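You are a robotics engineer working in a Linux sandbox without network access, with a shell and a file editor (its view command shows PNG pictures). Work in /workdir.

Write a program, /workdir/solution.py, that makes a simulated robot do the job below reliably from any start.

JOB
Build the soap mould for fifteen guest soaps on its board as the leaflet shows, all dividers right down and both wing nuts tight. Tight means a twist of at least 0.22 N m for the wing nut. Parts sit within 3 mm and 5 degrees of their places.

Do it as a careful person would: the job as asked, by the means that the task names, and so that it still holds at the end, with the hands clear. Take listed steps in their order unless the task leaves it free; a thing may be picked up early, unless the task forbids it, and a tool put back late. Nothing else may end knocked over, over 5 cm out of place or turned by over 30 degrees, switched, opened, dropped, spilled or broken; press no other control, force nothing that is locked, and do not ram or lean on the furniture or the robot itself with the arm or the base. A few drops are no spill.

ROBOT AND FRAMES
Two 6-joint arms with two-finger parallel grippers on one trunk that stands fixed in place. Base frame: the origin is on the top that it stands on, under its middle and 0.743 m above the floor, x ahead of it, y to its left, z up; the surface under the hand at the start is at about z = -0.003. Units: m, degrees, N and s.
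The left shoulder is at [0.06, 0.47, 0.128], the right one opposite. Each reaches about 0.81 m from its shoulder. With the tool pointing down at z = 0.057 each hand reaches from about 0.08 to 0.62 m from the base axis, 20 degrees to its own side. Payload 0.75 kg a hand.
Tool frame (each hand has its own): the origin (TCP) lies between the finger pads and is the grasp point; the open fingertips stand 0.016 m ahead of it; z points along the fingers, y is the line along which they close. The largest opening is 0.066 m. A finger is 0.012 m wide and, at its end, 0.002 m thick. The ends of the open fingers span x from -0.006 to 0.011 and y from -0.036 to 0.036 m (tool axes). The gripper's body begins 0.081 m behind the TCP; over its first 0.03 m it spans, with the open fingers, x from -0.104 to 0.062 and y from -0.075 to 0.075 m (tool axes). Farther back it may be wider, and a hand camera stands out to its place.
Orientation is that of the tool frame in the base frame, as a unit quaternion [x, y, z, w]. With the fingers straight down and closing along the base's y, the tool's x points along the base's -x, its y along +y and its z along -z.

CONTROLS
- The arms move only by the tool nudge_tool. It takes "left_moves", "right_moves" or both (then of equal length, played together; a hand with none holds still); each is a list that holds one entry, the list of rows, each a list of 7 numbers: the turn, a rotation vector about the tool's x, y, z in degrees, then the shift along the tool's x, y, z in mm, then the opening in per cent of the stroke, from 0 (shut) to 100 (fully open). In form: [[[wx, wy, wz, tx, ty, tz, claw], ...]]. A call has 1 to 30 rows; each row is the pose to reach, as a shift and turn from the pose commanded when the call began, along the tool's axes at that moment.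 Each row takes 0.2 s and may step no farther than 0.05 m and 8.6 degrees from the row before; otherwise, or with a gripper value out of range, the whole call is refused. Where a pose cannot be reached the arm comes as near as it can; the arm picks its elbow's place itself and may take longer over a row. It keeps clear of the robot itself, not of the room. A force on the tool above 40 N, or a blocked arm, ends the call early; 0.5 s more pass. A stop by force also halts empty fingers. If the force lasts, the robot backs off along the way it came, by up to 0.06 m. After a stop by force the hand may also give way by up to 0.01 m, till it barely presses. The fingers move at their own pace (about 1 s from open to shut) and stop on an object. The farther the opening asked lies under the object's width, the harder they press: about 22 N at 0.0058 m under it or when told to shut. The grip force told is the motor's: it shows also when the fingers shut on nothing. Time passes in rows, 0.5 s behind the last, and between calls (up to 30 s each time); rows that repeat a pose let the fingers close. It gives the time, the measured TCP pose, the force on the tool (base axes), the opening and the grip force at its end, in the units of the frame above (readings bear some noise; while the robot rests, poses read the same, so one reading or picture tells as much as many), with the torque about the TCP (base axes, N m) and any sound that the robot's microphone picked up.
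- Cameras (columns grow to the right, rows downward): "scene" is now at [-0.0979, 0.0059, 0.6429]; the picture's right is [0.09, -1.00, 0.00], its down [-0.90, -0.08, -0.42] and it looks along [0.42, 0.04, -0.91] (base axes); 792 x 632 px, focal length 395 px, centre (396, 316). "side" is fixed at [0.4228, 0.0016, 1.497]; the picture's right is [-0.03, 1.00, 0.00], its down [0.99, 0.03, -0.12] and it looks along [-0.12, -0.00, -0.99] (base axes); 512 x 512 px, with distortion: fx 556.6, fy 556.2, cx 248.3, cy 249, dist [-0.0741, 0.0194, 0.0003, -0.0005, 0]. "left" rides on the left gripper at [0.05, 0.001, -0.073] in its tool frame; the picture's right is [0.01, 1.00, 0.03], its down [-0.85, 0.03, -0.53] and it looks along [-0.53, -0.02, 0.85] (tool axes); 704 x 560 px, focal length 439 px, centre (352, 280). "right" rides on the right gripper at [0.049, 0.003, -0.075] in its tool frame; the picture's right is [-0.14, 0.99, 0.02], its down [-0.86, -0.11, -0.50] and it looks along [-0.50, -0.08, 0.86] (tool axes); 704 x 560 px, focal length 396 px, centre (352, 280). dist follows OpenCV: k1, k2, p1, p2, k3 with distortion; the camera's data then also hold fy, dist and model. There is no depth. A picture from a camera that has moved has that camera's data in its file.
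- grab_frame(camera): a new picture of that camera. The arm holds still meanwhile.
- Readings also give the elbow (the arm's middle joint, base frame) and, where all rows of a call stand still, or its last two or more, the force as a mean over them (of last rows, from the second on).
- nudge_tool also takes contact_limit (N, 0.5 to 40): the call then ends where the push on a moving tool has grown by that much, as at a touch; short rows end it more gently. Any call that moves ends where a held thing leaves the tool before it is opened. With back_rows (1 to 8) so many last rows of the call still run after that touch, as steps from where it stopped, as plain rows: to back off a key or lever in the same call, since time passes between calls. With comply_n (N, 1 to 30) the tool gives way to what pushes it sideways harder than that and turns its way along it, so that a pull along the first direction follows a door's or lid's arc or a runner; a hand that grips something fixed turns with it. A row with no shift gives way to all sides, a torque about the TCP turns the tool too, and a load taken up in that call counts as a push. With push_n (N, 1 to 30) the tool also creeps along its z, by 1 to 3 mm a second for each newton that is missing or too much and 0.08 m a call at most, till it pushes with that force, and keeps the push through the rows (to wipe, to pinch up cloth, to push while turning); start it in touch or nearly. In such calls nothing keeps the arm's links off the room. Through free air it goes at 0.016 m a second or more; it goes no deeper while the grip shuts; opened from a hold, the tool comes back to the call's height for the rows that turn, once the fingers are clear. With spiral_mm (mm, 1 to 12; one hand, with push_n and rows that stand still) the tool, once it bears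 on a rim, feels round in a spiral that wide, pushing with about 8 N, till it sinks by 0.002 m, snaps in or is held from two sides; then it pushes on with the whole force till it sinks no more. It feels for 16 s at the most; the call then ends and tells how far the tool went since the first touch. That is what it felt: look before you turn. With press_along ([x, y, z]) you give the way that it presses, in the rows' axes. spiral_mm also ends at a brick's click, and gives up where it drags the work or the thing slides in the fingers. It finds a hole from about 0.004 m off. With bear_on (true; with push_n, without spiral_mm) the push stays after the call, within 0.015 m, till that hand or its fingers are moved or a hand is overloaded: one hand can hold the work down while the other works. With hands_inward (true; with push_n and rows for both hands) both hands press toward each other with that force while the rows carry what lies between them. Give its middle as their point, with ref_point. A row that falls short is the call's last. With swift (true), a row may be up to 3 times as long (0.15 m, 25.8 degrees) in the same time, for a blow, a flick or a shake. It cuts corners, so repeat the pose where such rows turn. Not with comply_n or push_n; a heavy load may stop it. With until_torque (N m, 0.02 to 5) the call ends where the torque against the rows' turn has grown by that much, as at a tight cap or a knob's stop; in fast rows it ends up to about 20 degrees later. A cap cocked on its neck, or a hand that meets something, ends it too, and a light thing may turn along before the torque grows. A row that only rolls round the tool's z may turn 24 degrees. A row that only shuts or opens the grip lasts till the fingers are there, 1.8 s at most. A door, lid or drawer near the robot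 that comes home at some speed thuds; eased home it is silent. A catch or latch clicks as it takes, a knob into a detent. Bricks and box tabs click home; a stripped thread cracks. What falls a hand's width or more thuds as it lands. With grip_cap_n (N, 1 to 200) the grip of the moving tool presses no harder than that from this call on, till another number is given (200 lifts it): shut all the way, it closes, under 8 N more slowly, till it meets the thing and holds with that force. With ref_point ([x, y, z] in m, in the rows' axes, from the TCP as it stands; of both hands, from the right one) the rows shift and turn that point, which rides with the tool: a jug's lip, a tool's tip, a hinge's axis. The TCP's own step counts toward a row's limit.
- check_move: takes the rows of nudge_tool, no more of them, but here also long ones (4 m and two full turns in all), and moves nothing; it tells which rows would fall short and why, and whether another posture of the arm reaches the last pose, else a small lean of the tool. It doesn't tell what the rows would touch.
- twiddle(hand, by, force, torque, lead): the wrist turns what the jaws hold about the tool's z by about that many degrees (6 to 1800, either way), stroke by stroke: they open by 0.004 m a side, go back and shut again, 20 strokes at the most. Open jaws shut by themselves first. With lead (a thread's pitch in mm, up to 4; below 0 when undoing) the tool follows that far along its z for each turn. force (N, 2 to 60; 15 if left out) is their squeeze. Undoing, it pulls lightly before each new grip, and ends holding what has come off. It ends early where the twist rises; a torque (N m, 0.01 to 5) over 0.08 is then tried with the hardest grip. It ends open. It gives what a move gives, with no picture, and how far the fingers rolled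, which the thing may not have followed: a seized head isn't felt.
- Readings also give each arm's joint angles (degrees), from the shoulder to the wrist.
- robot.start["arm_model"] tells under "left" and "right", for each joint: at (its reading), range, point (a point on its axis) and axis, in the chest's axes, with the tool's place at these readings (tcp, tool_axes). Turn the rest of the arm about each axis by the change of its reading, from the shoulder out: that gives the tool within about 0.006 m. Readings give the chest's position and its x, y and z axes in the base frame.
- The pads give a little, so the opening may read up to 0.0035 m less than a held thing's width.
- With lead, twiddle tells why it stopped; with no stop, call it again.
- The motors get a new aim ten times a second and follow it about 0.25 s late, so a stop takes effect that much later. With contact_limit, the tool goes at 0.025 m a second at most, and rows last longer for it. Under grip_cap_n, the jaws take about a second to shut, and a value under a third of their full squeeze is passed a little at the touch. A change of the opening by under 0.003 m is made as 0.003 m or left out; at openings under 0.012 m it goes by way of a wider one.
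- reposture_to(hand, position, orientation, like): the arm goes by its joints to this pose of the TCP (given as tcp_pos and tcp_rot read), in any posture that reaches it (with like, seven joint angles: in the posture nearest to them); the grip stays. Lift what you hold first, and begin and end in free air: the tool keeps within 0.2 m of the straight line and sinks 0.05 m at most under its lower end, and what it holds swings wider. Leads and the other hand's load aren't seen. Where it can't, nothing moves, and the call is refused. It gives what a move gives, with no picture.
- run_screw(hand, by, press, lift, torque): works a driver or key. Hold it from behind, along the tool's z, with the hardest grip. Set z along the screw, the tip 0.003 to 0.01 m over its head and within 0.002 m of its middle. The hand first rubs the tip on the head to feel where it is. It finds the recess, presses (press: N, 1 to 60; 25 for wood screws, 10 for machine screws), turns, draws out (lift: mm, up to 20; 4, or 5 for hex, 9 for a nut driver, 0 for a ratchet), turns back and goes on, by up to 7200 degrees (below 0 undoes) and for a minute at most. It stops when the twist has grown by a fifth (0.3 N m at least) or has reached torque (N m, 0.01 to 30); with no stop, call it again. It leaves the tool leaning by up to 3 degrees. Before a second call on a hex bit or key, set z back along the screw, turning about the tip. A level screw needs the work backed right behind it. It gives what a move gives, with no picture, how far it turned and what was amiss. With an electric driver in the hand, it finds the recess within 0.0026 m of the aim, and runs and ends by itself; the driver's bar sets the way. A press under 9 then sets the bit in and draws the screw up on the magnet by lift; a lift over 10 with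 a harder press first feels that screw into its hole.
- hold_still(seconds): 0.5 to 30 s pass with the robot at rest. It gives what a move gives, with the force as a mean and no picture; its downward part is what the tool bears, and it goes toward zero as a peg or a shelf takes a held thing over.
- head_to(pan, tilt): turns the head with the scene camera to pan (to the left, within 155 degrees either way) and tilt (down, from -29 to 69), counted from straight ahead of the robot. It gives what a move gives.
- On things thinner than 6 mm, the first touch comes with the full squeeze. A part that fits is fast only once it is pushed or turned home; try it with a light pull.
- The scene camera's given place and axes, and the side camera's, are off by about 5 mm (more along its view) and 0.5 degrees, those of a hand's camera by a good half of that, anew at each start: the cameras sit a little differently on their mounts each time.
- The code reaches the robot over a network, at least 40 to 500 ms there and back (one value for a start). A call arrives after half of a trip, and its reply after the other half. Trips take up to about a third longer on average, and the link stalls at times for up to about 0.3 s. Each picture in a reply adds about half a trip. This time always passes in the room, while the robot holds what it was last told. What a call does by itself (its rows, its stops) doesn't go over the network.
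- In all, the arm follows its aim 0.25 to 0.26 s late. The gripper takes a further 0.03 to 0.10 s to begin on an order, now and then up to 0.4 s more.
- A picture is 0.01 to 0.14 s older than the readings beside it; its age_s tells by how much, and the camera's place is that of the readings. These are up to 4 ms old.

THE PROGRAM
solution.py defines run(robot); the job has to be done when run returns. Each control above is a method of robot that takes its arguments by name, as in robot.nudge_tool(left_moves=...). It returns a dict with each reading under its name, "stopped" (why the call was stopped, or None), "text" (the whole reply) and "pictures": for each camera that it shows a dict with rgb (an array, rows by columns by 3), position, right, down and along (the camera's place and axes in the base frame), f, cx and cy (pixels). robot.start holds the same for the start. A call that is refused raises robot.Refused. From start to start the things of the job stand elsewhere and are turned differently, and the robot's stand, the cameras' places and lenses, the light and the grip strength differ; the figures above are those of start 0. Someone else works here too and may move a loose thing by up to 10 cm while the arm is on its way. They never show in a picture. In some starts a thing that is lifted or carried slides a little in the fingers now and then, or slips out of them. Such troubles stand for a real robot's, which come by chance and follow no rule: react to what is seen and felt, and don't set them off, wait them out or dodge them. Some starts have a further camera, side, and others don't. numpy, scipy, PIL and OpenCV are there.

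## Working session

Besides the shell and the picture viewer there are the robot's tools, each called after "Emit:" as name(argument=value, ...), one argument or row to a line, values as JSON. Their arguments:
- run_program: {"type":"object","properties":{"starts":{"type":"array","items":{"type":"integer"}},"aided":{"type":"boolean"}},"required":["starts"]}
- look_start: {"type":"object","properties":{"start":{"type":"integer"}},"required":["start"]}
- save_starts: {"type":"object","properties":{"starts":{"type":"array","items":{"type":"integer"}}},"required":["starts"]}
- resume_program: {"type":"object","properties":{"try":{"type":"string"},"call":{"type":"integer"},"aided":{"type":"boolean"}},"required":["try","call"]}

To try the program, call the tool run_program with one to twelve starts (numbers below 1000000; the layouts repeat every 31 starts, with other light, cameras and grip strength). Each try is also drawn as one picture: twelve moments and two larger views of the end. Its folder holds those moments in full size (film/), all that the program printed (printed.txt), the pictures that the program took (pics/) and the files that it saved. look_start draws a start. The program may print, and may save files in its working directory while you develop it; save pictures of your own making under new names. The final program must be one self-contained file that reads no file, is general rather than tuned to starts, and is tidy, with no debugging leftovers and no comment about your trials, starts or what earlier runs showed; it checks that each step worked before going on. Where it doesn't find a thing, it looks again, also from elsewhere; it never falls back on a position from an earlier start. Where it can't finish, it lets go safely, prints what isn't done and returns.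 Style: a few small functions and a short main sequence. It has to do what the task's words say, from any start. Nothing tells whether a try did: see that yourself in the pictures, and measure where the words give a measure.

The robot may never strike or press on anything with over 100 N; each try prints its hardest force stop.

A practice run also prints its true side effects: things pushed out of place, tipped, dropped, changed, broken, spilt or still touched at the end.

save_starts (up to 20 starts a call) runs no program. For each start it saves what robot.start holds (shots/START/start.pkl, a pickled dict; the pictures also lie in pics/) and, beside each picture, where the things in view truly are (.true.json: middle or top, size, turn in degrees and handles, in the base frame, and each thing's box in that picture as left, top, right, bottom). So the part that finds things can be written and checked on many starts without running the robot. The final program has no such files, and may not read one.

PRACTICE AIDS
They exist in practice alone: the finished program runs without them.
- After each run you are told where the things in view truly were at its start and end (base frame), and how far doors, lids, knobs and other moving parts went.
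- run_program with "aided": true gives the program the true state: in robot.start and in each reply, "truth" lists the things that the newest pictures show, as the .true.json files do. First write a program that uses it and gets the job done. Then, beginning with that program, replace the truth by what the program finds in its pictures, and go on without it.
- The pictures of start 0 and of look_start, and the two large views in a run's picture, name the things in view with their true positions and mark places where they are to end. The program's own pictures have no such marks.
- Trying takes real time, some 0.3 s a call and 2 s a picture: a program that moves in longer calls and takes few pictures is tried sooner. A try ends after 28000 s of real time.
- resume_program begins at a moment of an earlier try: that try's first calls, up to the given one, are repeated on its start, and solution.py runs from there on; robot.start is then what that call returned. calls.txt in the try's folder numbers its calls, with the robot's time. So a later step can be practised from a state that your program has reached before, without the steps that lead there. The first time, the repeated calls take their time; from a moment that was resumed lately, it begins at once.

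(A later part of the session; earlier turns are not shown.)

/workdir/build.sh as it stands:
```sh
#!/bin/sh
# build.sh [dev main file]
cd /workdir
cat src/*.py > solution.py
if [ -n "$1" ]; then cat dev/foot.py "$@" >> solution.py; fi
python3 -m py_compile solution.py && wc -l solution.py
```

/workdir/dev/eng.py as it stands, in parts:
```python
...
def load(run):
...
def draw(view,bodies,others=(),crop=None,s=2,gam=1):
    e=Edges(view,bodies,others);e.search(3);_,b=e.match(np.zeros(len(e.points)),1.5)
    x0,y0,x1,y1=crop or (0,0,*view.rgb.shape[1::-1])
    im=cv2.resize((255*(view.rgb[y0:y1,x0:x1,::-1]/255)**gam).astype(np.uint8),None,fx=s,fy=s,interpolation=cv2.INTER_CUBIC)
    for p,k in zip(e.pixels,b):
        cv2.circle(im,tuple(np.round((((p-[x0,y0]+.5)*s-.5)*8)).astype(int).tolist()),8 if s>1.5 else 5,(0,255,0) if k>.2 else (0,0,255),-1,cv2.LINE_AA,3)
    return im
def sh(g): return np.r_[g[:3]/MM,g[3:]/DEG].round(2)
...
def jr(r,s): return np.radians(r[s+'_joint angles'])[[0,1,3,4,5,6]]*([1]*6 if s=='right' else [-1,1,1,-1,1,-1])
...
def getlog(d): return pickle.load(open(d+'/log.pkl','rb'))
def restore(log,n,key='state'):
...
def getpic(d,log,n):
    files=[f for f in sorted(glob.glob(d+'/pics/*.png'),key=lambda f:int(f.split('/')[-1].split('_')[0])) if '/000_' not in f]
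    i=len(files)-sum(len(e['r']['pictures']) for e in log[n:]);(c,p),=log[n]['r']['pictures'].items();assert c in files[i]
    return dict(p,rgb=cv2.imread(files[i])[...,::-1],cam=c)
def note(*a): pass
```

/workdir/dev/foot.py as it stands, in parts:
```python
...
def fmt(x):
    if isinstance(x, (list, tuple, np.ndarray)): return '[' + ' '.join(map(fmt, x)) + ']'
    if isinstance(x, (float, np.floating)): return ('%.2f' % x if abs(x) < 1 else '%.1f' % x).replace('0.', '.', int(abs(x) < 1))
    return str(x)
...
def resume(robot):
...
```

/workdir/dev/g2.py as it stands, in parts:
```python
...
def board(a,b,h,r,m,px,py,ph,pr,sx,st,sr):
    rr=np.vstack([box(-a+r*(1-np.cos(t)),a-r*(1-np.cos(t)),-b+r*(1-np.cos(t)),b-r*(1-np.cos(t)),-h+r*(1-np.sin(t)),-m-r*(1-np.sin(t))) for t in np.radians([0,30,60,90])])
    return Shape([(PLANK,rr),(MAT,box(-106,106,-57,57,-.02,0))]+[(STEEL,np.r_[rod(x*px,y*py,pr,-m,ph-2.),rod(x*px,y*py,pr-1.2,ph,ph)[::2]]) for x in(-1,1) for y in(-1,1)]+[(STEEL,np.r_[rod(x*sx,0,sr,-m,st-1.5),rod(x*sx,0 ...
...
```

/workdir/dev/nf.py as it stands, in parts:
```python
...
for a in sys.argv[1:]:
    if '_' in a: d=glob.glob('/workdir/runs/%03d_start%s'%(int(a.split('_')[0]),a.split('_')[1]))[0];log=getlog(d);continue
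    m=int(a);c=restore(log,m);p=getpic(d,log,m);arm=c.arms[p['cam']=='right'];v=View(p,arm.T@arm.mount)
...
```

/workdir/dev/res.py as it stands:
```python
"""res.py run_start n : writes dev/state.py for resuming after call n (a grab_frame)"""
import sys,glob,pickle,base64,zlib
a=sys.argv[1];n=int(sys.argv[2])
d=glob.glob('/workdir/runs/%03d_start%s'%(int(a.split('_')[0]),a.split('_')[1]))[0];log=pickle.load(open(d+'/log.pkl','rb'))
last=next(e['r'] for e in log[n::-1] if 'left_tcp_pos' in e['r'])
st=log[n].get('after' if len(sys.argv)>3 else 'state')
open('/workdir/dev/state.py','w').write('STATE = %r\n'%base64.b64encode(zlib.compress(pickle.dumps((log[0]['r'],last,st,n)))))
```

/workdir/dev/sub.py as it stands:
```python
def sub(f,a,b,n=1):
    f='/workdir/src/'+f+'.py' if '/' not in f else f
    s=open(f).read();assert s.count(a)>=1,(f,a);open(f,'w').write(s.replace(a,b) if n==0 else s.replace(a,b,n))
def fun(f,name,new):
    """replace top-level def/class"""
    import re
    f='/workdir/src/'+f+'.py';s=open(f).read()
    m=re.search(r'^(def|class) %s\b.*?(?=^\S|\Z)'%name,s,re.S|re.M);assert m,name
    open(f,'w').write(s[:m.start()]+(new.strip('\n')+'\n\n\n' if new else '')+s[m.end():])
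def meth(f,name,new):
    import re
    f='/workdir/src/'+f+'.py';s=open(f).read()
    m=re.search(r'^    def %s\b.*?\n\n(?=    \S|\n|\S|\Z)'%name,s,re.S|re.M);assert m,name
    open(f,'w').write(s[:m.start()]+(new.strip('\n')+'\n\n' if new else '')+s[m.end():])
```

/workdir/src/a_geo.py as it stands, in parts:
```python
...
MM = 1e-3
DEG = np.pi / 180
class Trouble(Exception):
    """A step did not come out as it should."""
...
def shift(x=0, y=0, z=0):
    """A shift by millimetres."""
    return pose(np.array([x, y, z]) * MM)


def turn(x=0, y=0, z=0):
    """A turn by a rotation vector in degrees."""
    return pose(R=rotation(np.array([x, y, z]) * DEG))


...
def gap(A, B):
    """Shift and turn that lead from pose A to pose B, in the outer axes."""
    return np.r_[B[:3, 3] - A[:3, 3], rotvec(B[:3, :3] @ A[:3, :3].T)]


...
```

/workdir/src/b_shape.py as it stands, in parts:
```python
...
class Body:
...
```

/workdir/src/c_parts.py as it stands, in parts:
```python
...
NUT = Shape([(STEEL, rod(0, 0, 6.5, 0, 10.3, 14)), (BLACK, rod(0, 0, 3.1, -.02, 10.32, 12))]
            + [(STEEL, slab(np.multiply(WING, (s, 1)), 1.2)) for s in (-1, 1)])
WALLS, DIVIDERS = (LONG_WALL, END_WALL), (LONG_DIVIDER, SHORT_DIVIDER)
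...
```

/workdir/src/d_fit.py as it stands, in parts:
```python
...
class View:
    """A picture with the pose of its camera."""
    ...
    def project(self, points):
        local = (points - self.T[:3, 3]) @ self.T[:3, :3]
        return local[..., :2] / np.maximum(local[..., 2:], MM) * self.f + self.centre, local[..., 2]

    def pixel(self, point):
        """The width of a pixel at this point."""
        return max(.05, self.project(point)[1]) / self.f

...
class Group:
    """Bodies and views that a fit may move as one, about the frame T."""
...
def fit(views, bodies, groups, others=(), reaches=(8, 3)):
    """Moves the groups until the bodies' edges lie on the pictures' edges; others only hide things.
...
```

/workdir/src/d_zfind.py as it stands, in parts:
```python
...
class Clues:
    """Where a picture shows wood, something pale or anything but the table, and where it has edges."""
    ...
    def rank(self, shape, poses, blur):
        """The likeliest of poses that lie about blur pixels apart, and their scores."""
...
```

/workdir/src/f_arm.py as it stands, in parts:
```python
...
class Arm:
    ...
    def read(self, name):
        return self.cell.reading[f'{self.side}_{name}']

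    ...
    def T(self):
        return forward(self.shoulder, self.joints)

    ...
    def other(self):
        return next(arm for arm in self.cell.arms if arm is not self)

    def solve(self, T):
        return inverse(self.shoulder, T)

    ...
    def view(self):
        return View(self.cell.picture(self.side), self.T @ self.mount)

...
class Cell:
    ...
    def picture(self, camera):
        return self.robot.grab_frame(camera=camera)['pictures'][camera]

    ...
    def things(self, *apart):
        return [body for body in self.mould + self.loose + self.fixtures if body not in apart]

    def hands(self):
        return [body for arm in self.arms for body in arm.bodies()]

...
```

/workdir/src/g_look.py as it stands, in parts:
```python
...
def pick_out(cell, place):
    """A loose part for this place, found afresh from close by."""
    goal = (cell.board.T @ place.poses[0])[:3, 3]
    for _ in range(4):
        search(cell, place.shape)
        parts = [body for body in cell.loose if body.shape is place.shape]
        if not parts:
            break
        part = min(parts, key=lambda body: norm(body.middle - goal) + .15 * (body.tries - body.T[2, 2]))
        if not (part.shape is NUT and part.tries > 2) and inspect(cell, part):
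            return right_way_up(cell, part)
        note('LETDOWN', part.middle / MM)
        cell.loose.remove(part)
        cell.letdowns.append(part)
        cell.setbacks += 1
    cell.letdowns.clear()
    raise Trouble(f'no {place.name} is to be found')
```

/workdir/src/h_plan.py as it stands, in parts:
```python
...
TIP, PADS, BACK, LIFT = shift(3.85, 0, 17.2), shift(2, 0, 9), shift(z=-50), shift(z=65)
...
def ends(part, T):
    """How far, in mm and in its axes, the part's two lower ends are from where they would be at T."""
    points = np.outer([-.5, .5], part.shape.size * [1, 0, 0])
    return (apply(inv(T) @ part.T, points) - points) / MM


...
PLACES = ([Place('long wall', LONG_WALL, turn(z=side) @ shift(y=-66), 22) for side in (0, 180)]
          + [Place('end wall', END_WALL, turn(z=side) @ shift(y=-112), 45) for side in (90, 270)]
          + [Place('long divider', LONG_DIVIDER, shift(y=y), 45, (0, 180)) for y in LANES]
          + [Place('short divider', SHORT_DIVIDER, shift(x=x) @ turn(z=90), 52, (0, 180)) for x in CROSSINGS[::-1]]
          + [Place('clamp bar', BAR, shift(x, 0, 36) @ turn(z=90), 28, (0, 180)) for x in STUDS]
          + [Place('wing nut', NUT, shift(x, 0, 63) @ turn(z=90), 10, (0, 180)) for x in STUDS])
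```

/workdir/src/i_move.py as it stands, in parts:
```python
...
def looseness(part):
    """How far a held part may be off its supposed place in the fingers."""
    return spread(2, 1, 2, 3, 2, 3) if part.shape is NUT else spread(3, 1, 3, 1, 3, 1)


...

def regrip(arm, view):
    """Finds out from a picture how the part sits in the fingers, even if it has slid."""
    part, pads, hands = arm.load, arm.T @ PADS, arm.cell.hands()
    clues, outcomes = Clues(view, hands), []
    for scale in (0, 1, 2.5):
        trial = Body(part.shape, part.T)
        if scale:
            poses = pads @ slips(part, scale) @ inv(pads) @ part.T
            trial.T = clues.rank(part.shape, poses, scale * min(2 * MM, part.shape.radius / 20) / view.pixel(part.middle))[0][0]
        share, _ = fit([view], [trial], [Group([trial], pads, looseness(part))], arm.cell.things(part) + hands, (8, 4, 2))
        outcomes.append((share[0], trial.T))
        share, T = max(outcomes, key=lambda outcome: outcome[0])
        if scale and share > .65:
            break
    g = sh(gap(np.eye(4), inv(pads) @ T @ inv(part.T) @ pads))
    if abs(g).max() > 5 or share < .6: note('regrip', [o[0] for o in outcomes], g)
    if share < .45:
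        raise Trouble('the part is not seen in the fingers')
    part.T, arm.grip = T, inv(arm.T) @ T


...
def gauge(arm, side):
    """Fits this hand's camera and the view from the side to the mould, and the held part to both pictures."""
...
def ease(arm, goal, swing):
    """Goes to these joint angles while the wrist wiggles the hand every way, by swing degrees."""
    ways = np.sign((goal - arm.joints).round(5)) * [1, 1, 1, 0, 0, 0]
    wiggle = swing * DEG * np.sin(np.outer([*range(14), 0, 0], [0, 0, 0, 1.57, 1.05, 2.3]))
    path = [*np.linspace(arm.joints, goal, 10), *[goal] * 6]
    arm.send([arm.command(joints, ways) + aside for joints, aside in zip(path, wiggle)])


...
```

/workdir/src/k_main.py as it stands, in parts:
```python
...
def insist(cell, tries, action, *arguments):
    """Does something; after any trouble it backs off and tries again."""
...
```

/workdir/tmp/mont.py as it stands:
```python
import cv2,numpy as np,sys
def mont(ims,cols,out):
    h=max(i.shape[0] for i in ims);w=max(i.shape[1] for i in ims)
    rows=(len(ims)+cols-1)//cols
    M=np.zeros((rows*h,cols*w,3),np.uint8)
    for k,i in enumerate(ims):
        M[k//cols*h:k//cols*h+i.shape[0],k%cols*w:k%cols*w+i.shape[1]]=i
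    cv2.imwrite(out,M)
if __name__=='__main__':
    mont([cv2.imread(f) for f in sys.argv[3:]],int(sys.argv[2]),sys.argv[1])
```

View /workdir/tmp/m.png

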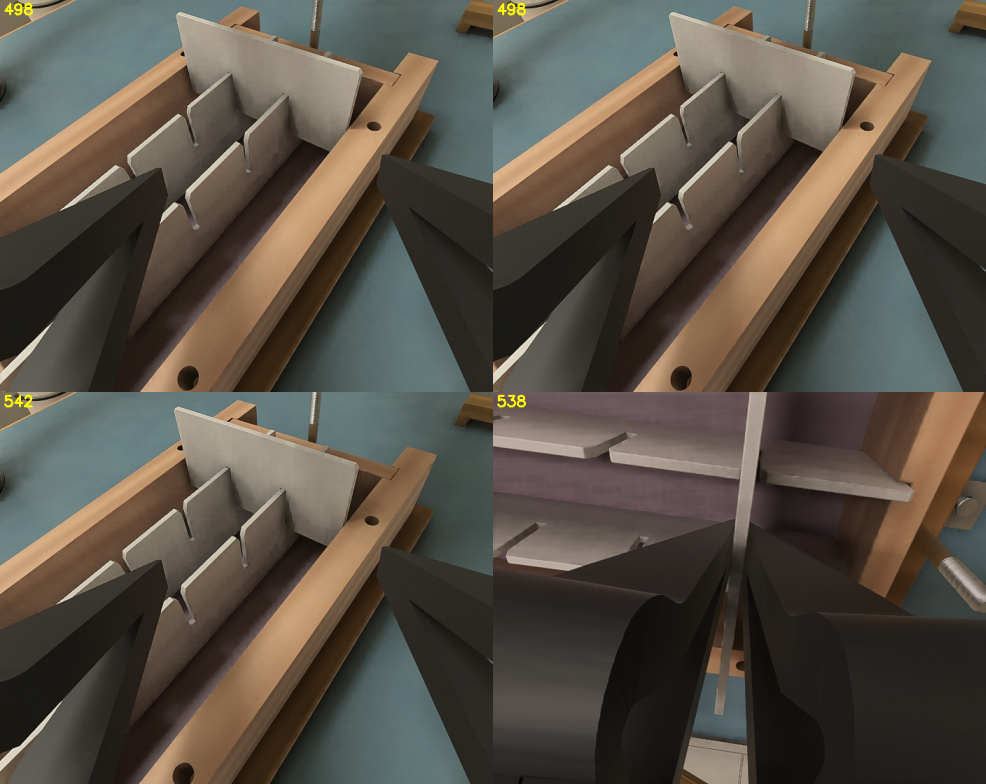

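```bash
cd /workdir/dev; grep -n "" ../runs/038_start74/notes.txt | awk -F: '$2>=1360 && $2<=1470' | cut -d: -f2- | cut -c1-170; python3 - <<'E'
from eng import *
d='/workdir/runs/038_start74';log=getlog(d)
for n in range(1440,1468):
    e=log[n];r=e['r']
    if e['name']=='grab_frame': print(n,*r['pictures'],[(t['centre'],t['yaw']) for t in r['truth'] if t['name']=='wing nut' and t['centre'][1]>0])
    elif n>1448: print(n,*e['kw'],np.array(r['left_tcp_pos'])/MM,jr(r,'left')/DEG,r['left_opening'],r['left_force'][2],r['text'][:150] if 'out of' in r['text'] else '')
E
```

```text
1361: DONE wing nut
1365: best_fit 0
1365: LETDOWN [54.6 238.5 7.5]
1369: find .98 [.76 183.5 7.4] [-.50 -.86 .00]
1376: PLAN wing nut [[left .00 75]] [120.0 160.0 1.3]
1397: PLAN wing nut [[left .00 0]] [303.8 140.9 81.3]
1428: regrip [.53 .52 .59] [-6.2 -.31 9.4 -16.2 -34.7 20.3]
1439: regrip [.50 .56 .39] [3.9 .05 -6.9 -1.8 2.5 -1.1]
1451: regrip [.53 .52 .46] [.55 -.67 -1.5 .92 -1.7 -3.2]
1454: regrip [.34 .43 .00] [-5.8 -.07 -1.5 12.7 -13.3 11.4]
1457: TROUBLE insert 1 a pose was out of reach
1464: TROUBLE insert 2 the part is no longer in the hand
1465: TROUBLE insert 3 the part is no longer in the hand
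1465: TROUBLE fetch 1 the part is no longer in the hand
1468: best_fit .27
1468: LETDOWN [303.3 142.1 83.1]
1449 left_moves [314.9 144.4 103.3] [-50.6  39.9  61.   -3.2 115.8  10.7] 0.0326 2.6 
1450 right [([0.308, 0.142, 0.093], 33.0)]
1451 left [([0.308, 0.142, 0.093], 33.0)]
1452 left_moves [315.5 144.4  87.8] [-51.   41.4  61.6  -1.9 114.5  14.8] 0.0254 10.8 
1453 right [([0.311, 0.137, 0.09], 56.0)]
1454 left [([0.311, 0.137, 0.09], 56.0)]
1455 left_moves [316.1 143.9  90. ] [-51.   41.4  61.1  -1.9 114.9  14.7] 0.0254 -4.5 
1456 left_moves [316.2 143.8  89.9] [-51.   41.4  61.1  -1.9 114.9  14.7] 0.0334 2.3 
1457 left_moves [331.8 125.9 122.8] [-50.8  46.6  45.   -2.3 125.4  14.1] 0.0334 -4.5 clock: 2397.3
left_tcp_pos: [0.3318, 0.1259, 0.1228]
left_tcp_rot: [0.514, 0.797, 0.082, -0.307]
left_force: [-17.4, 20.8, -4.5]
left_moment: [-0.2, -
1458 left_moves [331.8 126.  122.7] [-50.8  46.6  45.1  -2.3 125.4  14.2] 0.0435 1.4 
1459 left_moves [295.8 468.  307.4] [ -1.6 -19.5  94.8   1.4 107.7   0.4] 0.0435 9.1 
1460 left_moves [295.7 468.1 307.2] [ -1.5 -19.5  94.8   1.4 107.7   0.4] 0.0435 9.3 
1461 hand position orientation like [303.9 469.5 306.5] [ -0.6 -19.5  94.9   0.6 105.3  -0. ] 0.0435 4.5 
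1462 right_moves [304.1 469.4 306.5] [ -0.3 -19.5  94.9   0.2 105.3  -0. ] 0.0435 2.3 
1463 right_moves [304.1 469.4 306.5] [ -0.3 -19.5  94.9   0.2 105.3  -0. ] 0.0435 1.9 
1464 hand position orientation like [304.1 469.4 306.5] [ -0.3 -19.5  94.9   0.2 105.3  -0. ] 0.0435 1.2 
1465 left_moves [304.1 469.6 306.5] [ -0.2 -19.5  94.9   0.2 105.3   0.1] 0.0534 1.2 
1466 left_moves [304.1 469.6 306.5] [ -0.2 -19.5  94.9   0.2 105.3   0.1] 0.0634 1.5 
1467 left_moves [291.1 120.9 171.4] [ -63.9   19.6   76.4   15.7   95.8 -122.4] 0.066 -3.7 
```

```bash
cd /workdir/dev; cat > hn.py <<'E'
from eng import *
ims=[]
for a in sys.argv[1:]:
    if '_' in a: d=glob.glob('/workdir/runs/%03d_start%s'%(int(a.split('_')[0]),a.split('_')[1]))[0];log=getlog(d);continue
    m=int(a)
    while log[m]['name']!='grab_frame': m-=1
    c=restore(log,m,'after');p=getpic(d,log,m);arm=c.arms[p['cam']=='right'];v=View(p,arm.T@arm.mount)
    nut=next((a.load for a in c.arms if a.load),None) or min(c.loose,key=lambda b:norm(b.middle-arm.T[:3,3]))
    x,y=np.clip(v.project(nut.T[None,:3,3])[0][0].astype(int),80,[620,470])
    im=draw(v,[nut]+c.mould,c.hands(),crop=(x-80,y-70,x+80,y+80),s=float(os.environ.get('S',1.6)),gam=.8);cv2.putText(im,str(m),(5,20),0,.6,(0,255,255),2);ims.append(im)
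mont(ims,min(len(ims),int(os.environ.get('C',4))),'/workdir/tmp/m.png')
E
python3 - <<'E'
from eng import *
d='/workdir/runs/038_start74';log=getlog(d)
for n in range(1397,1442):
    e=log[n];r=e['r']
    if e['name']=='grab_frame':
        if 'left' in r['pictures']:
            c=restore(log,n,'after');a=c.arms[0];G=c.board.T@PLACES[-1].poses[0]
            print(n,[(t['centre'],t['yaw']) for t in r['truth'] if t['name']=='wing nut' and t['centre'][1]>0],a.load and sh(gap(G,a.load.T)).round(1),round(a.opening,1),a.read('force')[2])
E
python3 hn.py 38_74 1412 1413 1417 1418 1422 1423 1427 1428
```

```text
1397 [([0.126, 0.163, 0.002], 36.0)] None 65.6 -8.7
1399 [([0.126, 0.163, 0.002], 36.0)] None 65.6 0.0
1411 [([0.307, 0.138, 0.11], 8.0)] [-0.8 -2.8 29.2  1.5 -0.   0.1] 34.7 -3.5
1415 [([0.308, 0.141, 0.099], 8.0)] [-0.4 -0.8 18.  -1.2  0.6 -0.7] 34.7 -2.2
1425 [([0.308, 0.141, 0.086], 9.0)] [-0.5 -0.1  5.   0.3  1.1  0.1] 34.7 1.5
1428 [([0.308, 0.141, 0.081], 9.0)] [  3.5 -14.3 -11.  -30.9 -19.5 -21.3] 32.7 6.5
1439 [([0.312, 0.14, 0.111], 33.0)] [ 2.8 -0.2 24.8  3.3 -1.3 -0.5] 32.8 -2.1
```

```bash
cd /workdir/dev; python3 hn.py 38_74 1424 1425 1427 1428 1438 1439
```

```text
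(no output)
```

View /workdir/tmp/m.png

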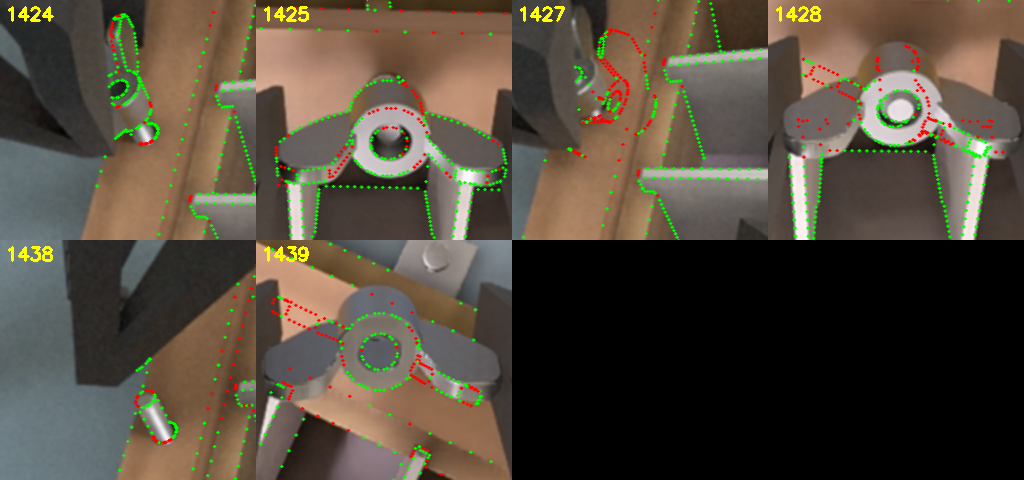

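```bash
cd /workdir/dev; python3 - <<'E'
from sub import *
fun('i_move','slips','''
def slips(arm, view):
    """Guesses at the pose of the held part: as it was, or slid and turned in the fingers by more and more."""
    part, pads, clues = arm.load, arm.T @ PADS, Clues(view, arm.cell.hands())
    yield part.T
    if part.shape is NUT:
        for angle, z in product((0, -12, 12), (-3, -6, 2)):
            yield pads @ shift(z=z) @ turn(y=angle) @ inv(pads) @ part.T
        return
    for step in (1.5, 3.75):
        slides = np.array([shift(step * x, 0, step * z) for x, z in product(range(-10, 11), range(-7, 11))])
        turns = [turn(y=step * angle) for angle in np.arange(-10, 10.1, MM / part.shape.radius / DEG)]
        poses = pads @ (slides[:, None] @ turns).reshape(-1, 4, 4) @ inv(pads) @ part.T
        yield clues.rank(part.shape, poses, 1.3 * step * MM / view.pixel(part.middle))[0][0]
''')
fun('i_move','regrip','''
def regrip(arm, view):
    """Finds out from a picture how the part sits in the fingers, even if it has slid."""
    part, others, outcomes = arm.load, arm.cell.things(arm.load) + arm.cell.hands(), []
    for trial in (Body(part.shape, T) for T in slips(arm, view)):
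        share, _ = fit([view], [trial], [Group([trial], arm.T @ PADS, looseness(part))], others, (8, 4, 2))
        outcomes.append((share[0] - .01 * len(outcomes), trial.T))
        share, T = max(outcomes, key=lambda outcome: outcome[0])
        if len(outcomes) > 1 and share > (.75 if part.shape is NUT else .65):
            break
    g = sh(gap(np.eye(4), inv(arm.T @ PADS) @ T @ inv(part.T) @ arm.T @ PADS)); regrip.dbg = share, g
    if abs(g).max() > 5 or share < .6: note('regrip', [o[0] for o in outcomes], g)
    if share < .45:
        raise Trouble('the part is not seen in the fingers')
    part.T, arm.grip = T, inv(arm.T) @ T
''')
sub('g_look',"""        part = min(parts, key=lambda body: norm(body.middle - goal) + .15 * (body.tries - body.T[2, 2]))
""","""        begun = [body for body in parts if norm((body.middle - goal)[:2]) < .03]
        part = min(begun or parts, key=lambda body: norm(body.middle - goal) + .15 * (body.tries - body.T[2, 2]))
""")
E
cat > hv.py <<'E'
from eng import *
from multiprocessing import Pool
def job(d):
    log=getlog(d);R=[]
    for m,e in enumerate(log):
        if 'state' not in e: continue
        for a in e['state']['arms']:
            if a['load'] is not None and e['state']['loose'][a['load']][0]=='NUT' and a['side'] in e['r']['pictures']:
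                c=restore(log,m);p=getpic(d,log,m);arm=c.arms[p['cam']=='right'];v=View(p,arm.T@arm.mount)
                with suppress(Trouble): regrip(arm,v)
                R.append((d[-2:],m,regrip.dbg[0],*regrip.dbg[1]))
    return R
R=sum(Pool(2).map(job,sorted(glob.glob('/workdir/runs/03[678]*')),1),[])
A=np.array([r[2:] for r in R]);print(len(A));print(np.percentile(A,[0,2,10,50,90,98,100],axis=0).T)
for r in R:
    if r[2]<.62 or max(map(abs,r[3:]))>7 or r[1]==1428: print(*r[:2],np.array(r[2:]))
E
python3 hv.py; grep -h "LEFT" ../runs/03[678]*/notes.txt | grep -E " 2[4-6]/[0-9]*\[" | cut -c1-170
```

```text
212
[[ 0.38  0.64  0.67  0.74  0.79  0.82  0.86]
 [-1.36 -0.9  -0.33  0.64  1.56  1.89  2.4 ]
 [-1.02 -0.69 -0.4  -0.02  0.34  0.56  0.71]
 [-7.95 -6.66 -3.21 -1.46  0.9   2.45  5.28]
 [-3.44 -3.09 -2.2  -0.38  1.91  2.93  4.12]
 [-4.85 -2.32 -1.19  0.1   1.31  2.31  3.02]
 [-3.08 -2.28 -1.66 -0.38  1.    1.68  2.34]]
38 824 [ 0.73  0.27 -0.11 -7.5  -1.84  0.21 -1.6 ]
40 855 [ 0.7   0.42 -0.31 -7.79  0.39  0.5  -0.55]
74 1428 [ 0.73  1.46  0.4  -7.95  1.98  0.78  1.11]
74 1439 [ 0.53  2.06 -0.39 -3.71 -1.51  0.71 -1.71]
74 1451 [ 0.6   1.16 -0.55 -2.59  1.2  -1.42 -3.08]
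74 1454 [ 0.38  0.35 -0.58 -6.97  2.94  1.7   0.72]
412: LEFT 46/-8 32/10 29/-2 25/15 25/2[.81 2.8] 25/15[1.2 2.9] 25/-6[-1.3 1.8] 25/8[1.1 3.0] 24/28[1.2 2.9] 24/4[.70 1.5] .90 [23.6 24.3]
498: LEFT 37/9 30/8 25/17 25/26[-.63 1.6] 25/16[-.48 2.0] 25/16[-.39 2.1] 25/19[-.57 2.8] 25/15[-.66 2.6] 25/24[-.42 2.4] .69 [26.9 27.4]
542: LEFT 25/17[.47 -2.9] 25/14[.60 -2.4] 25/28[.73 -2.6] 25/19[.50 -2.8] 25/19[.45 -2.9] 25/15[.51 -2.7] .94 [24.6 25.3]
589: LEFT 25/19[.61 -2.6] 25/19[.71 -2.1] 25/18[.78 -2.1] 25/11[.73 -2.1] 25/19[.79 -2.4] 24/19[.68 -2.0] .95 [25.2 25.2]
1281: LEFT 34/2 26/4 24/13[.47 -1.4] 22/17 24/26[.56 -2.6] 23/14[.21 -.26] 22/20[-.21 -2.9] 23/14[.16 -1.7] 23/21[-.28 -.99] .22 [.51 1.00]
```

```bash
cd /workdir/dev; python3 - <<'E'
from sub import *
fun('i_move','push_home','''
def push_home(arm, goal):
    """Presses the part down its guides in stages, a wall along their outer side, as far as it goes.

    A divider fits tightly, so the command runs ahead by as much as the arm has given way.
    At a hitch the part is relieved and shaken straight; a divider is steered back toward its slots.
    """
    part, hitches, relaxed, grip, divider = arm.load, 0, arm.lead, arm.grip, arm.load.shape in DIVIDERS
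    aside, enough = -2.5 * (part.shape in WALLS), 2.5 if part.shape is NUT else .3 if divider else .9
    height = ends(part, goal)[:, 2].mean()
    while height > enough + .5 * min(hitches, 3) and hitches < 6 and abs(ends(part, arm.T @ grip)).max() < 12:
        target = arm.solve(goal @ shift(0, aside, height - 11 if height > 9 else -5) @ inv(arm.grip))
        ease(arm, target, .3 + .1 * hitches)
        arm.lead = arm.lead + .8 * (target - arm.joints) * divider
        gauge(arm, arm.other.view())
        before, (_, astray, height) = height, ends(part, goal).mean(0)
        hitch = height > before - 2
        hitches += hitch
        push_home.L.append('%.0f/%.0f' % (height, arm.read('force')[2]) + fmt(ends(part, goal).mean(0)[:2]) * int(height > before - 2))
        if divider:
            aside = np.clip(aside - astray, -5, 5) * (hitch and height > 9)
        if height > enough and arm.read('force')[2] > (15 if hitch else 24) or divider and aside:
            arm.lead = relaxed
            ease(arm, arm.solve(goal @ shift(0, aside * divider, height + 1.5) @ inv(arm.grip)), .6)
''')
E
cat > mr.py <<'E'
def main(robot):
    cell = resume(robot)
    for place in PLACES[len(cell.mould) - 1:][:COUNT]:
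        insist(cell, 10, fetch, cell, place)
        if place.shape is NUT:
            insist(cell, 4, tighten, cell, place)
        cell.setbacks = 0
        cell.picture('scene'); note('DONE', place.name)
E
python3 res.py 38_60 504 && echo "COUNT = 2" >> state.py; python3 -c "
import pickle;l=pickle.load(open('/workdir/runs/038_start60/log.pkl','rb'));print([n for n in range(495,510) if l[n]['name']=='grab_frame'])"; python3 res.py 38_60 505 && echo "COUNT = 2" >> state.py; cd ..; ./build.sh dev/state.py dev/mr.py
```

```text
[498, 505, 507]
1777 solution.py
```

Emit:
resume_program(
  try="038_start60",
  call=505,
  aided=true,
)

```text
start 60: the program ran to its end; ended at 1373 s after 187 calls; force stops 0; side effects: none; picture: runs/039_start60/film.png
truly, at the start (base frame, m): long wall middle [0.351, 0.224, 0.022], turned -6.0 degrees; end wall middle [0.442, 0.018, 0.022], turned 66.0 degrees; long wall middle [0.375, 0.263, 0.022], turned -7.0 degrees; end wall middle [0.379, -0.171, 0.022], turned 177.0 degrees; long divider middle [0.297, -0.221, 0.029], turned -8.0 degrees; long divider middle [0.293, -0.257, 0.029], turned -8.0 degrees; short divider middle [0.288, -0.292, 0.029], turned -8.0 degrees; short divider middle [0.283, -0.328, 0.029], turned -8.0 degrees; short divider middle [0.278, -0.364, 0.029], turned -8.0 degrees; short divider middle [0.273, -0.399, 0.029], turned -8.0 degrees; clamp bar middle [0.492, 0.298, 0.01], turned -98.0 degrees; clamp bar middle [0.4, 0.523, 0.01], turned -151.0 degrees; wing nut middle [0.31, 0.362, 0.006], turned -25.0 degrees; wing nut middle [0.184, 0.351, 0.006], turned -149.0 degrees; leaflet middle [0.64, -0.025, 0.132], turned -101.0 degrees; cornflower jar middle [0.553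, -0.485, 0.056], turned -106.0 degrees
truly, at the end (base frame, m): long wall middle [0.369, -0.003, 0.038], turned -98.0 degrees; end wall middle [0.318, 0.117, 0.038], turned -8.0 degrees; long wall middle [0.237, 0.015, 0.038], turned 82.0 degrees; end wall middle [0.287, -0.105, 0.038], turned 172.0 degrees; long divider middle [0.322, 0.004, 0.041], turned -98.0 degrees; long divider middle [0.284, 0.009, 0.041], turned 82.0 degrees; short divider middle [0.312, 0.071, 0.041], turned 172.0 degrees; short divider middle [0.306, 0.028, 0.041], turned 172.0 degrees; short divider middle [0.278, -0.364, 0.029], turned -8.0 degrees; short divider middle [0.273, -0.399, 0.029], turned -8.0 degrees; clamp bar middle [0.492, 0.298, 0.01], turned -98.0 degrees; clamp bar middle [0.4, 0.523, 0.01], turned -151.0 degrees; wing nut middle [0.31, 0.362, 0.006], turned -25.0 degrees; wing nut middle [0.184, 0.351, 0.006], turned -149.0 degrees; leaflet middle [0.64, -0.025, 0.132], turned -101.0 degrees
```

```bash
cd /workdir; cut -c1-230 runs/039*/notes.txt; grep -h LEFT runs/038*/notes.txt | awk 'length>75' | cut -c1-200 | grep -v "25/1[79]"
```

```text
507: best_fit .73
509: PLAN short divider [[left .00 0]] 
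537: LEFT 25/14[.59 -2.5] 18/9 9/10 -0/17 .98 [-.24 -.05]
538: DONE short divider
586: PLAN short divider [[right .00 0]] 
691: LEFT 41/6 41/5[.31 -.09] 41/-3[-.35 .06] 41/-2[.24 .37] 41/7[-.14 .05] 41/0[.11 .31] 41/4[-.46 .03] 41/3 36/6 34/8[.79 .47] 24/10 16/6 8/10 -0/16 .88 [-.23 -.01]
692: DONE short divider
692: wall 496 cpu 34 clock 1372.4
421: LEFT no no NO[-1.2 [-.23 -.33] [-.77 -6.2]] 30/-1 15/5 10/4 2/10 1/5[-.84 1.8] .85 [1.3 -.11]
241: LEFT no no NO[-.53 [2.0 2.5] [-.36 -.66]] 30/-6 20/2 7/2 -1/12 .97 [-.29 -.69]
1281: LEFT 34/2 26/4 24/13[.47 -1.4] 22/17 24/26[.56 -2.6] 23/14[.21 -.26] 22/20[-.21 -2.9] 23/14[.16 -1.7] 23/21[-.28 -.99] .22 [.51 1.00]
996: LEFT no no NO[-3.1 [1.0 .53] [1.5 -.45]] no 8/4 1/14 1/16[.25 -.49] .88 [.12 -.52]
```

```bash
cd /workdir/dev; python3 - <<'E'
from sub import *
sub('i_move',"""        if divider:
            aside = np.clip(aside - astray, -5, 5) * (hitch and height > 9)
        if height > enough and arm.read('force')[2] > (15 if hitch else 24) or divider and aside:
""","""        beside = divider and hitch and height > 9 and abs(astray) > 1.2
        if divider:
            aside = hitch * np.clip(aside - astray * beside, -5, 5)
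        if beside or height > enough and arm.read('force')[2] > (15 if hitch else 24):
""")
E
cd ..; ./build.sh dev/m0.py; rm -rf src_bak3; cp -r src src_bak3
```

```text
1769 solution.py
```

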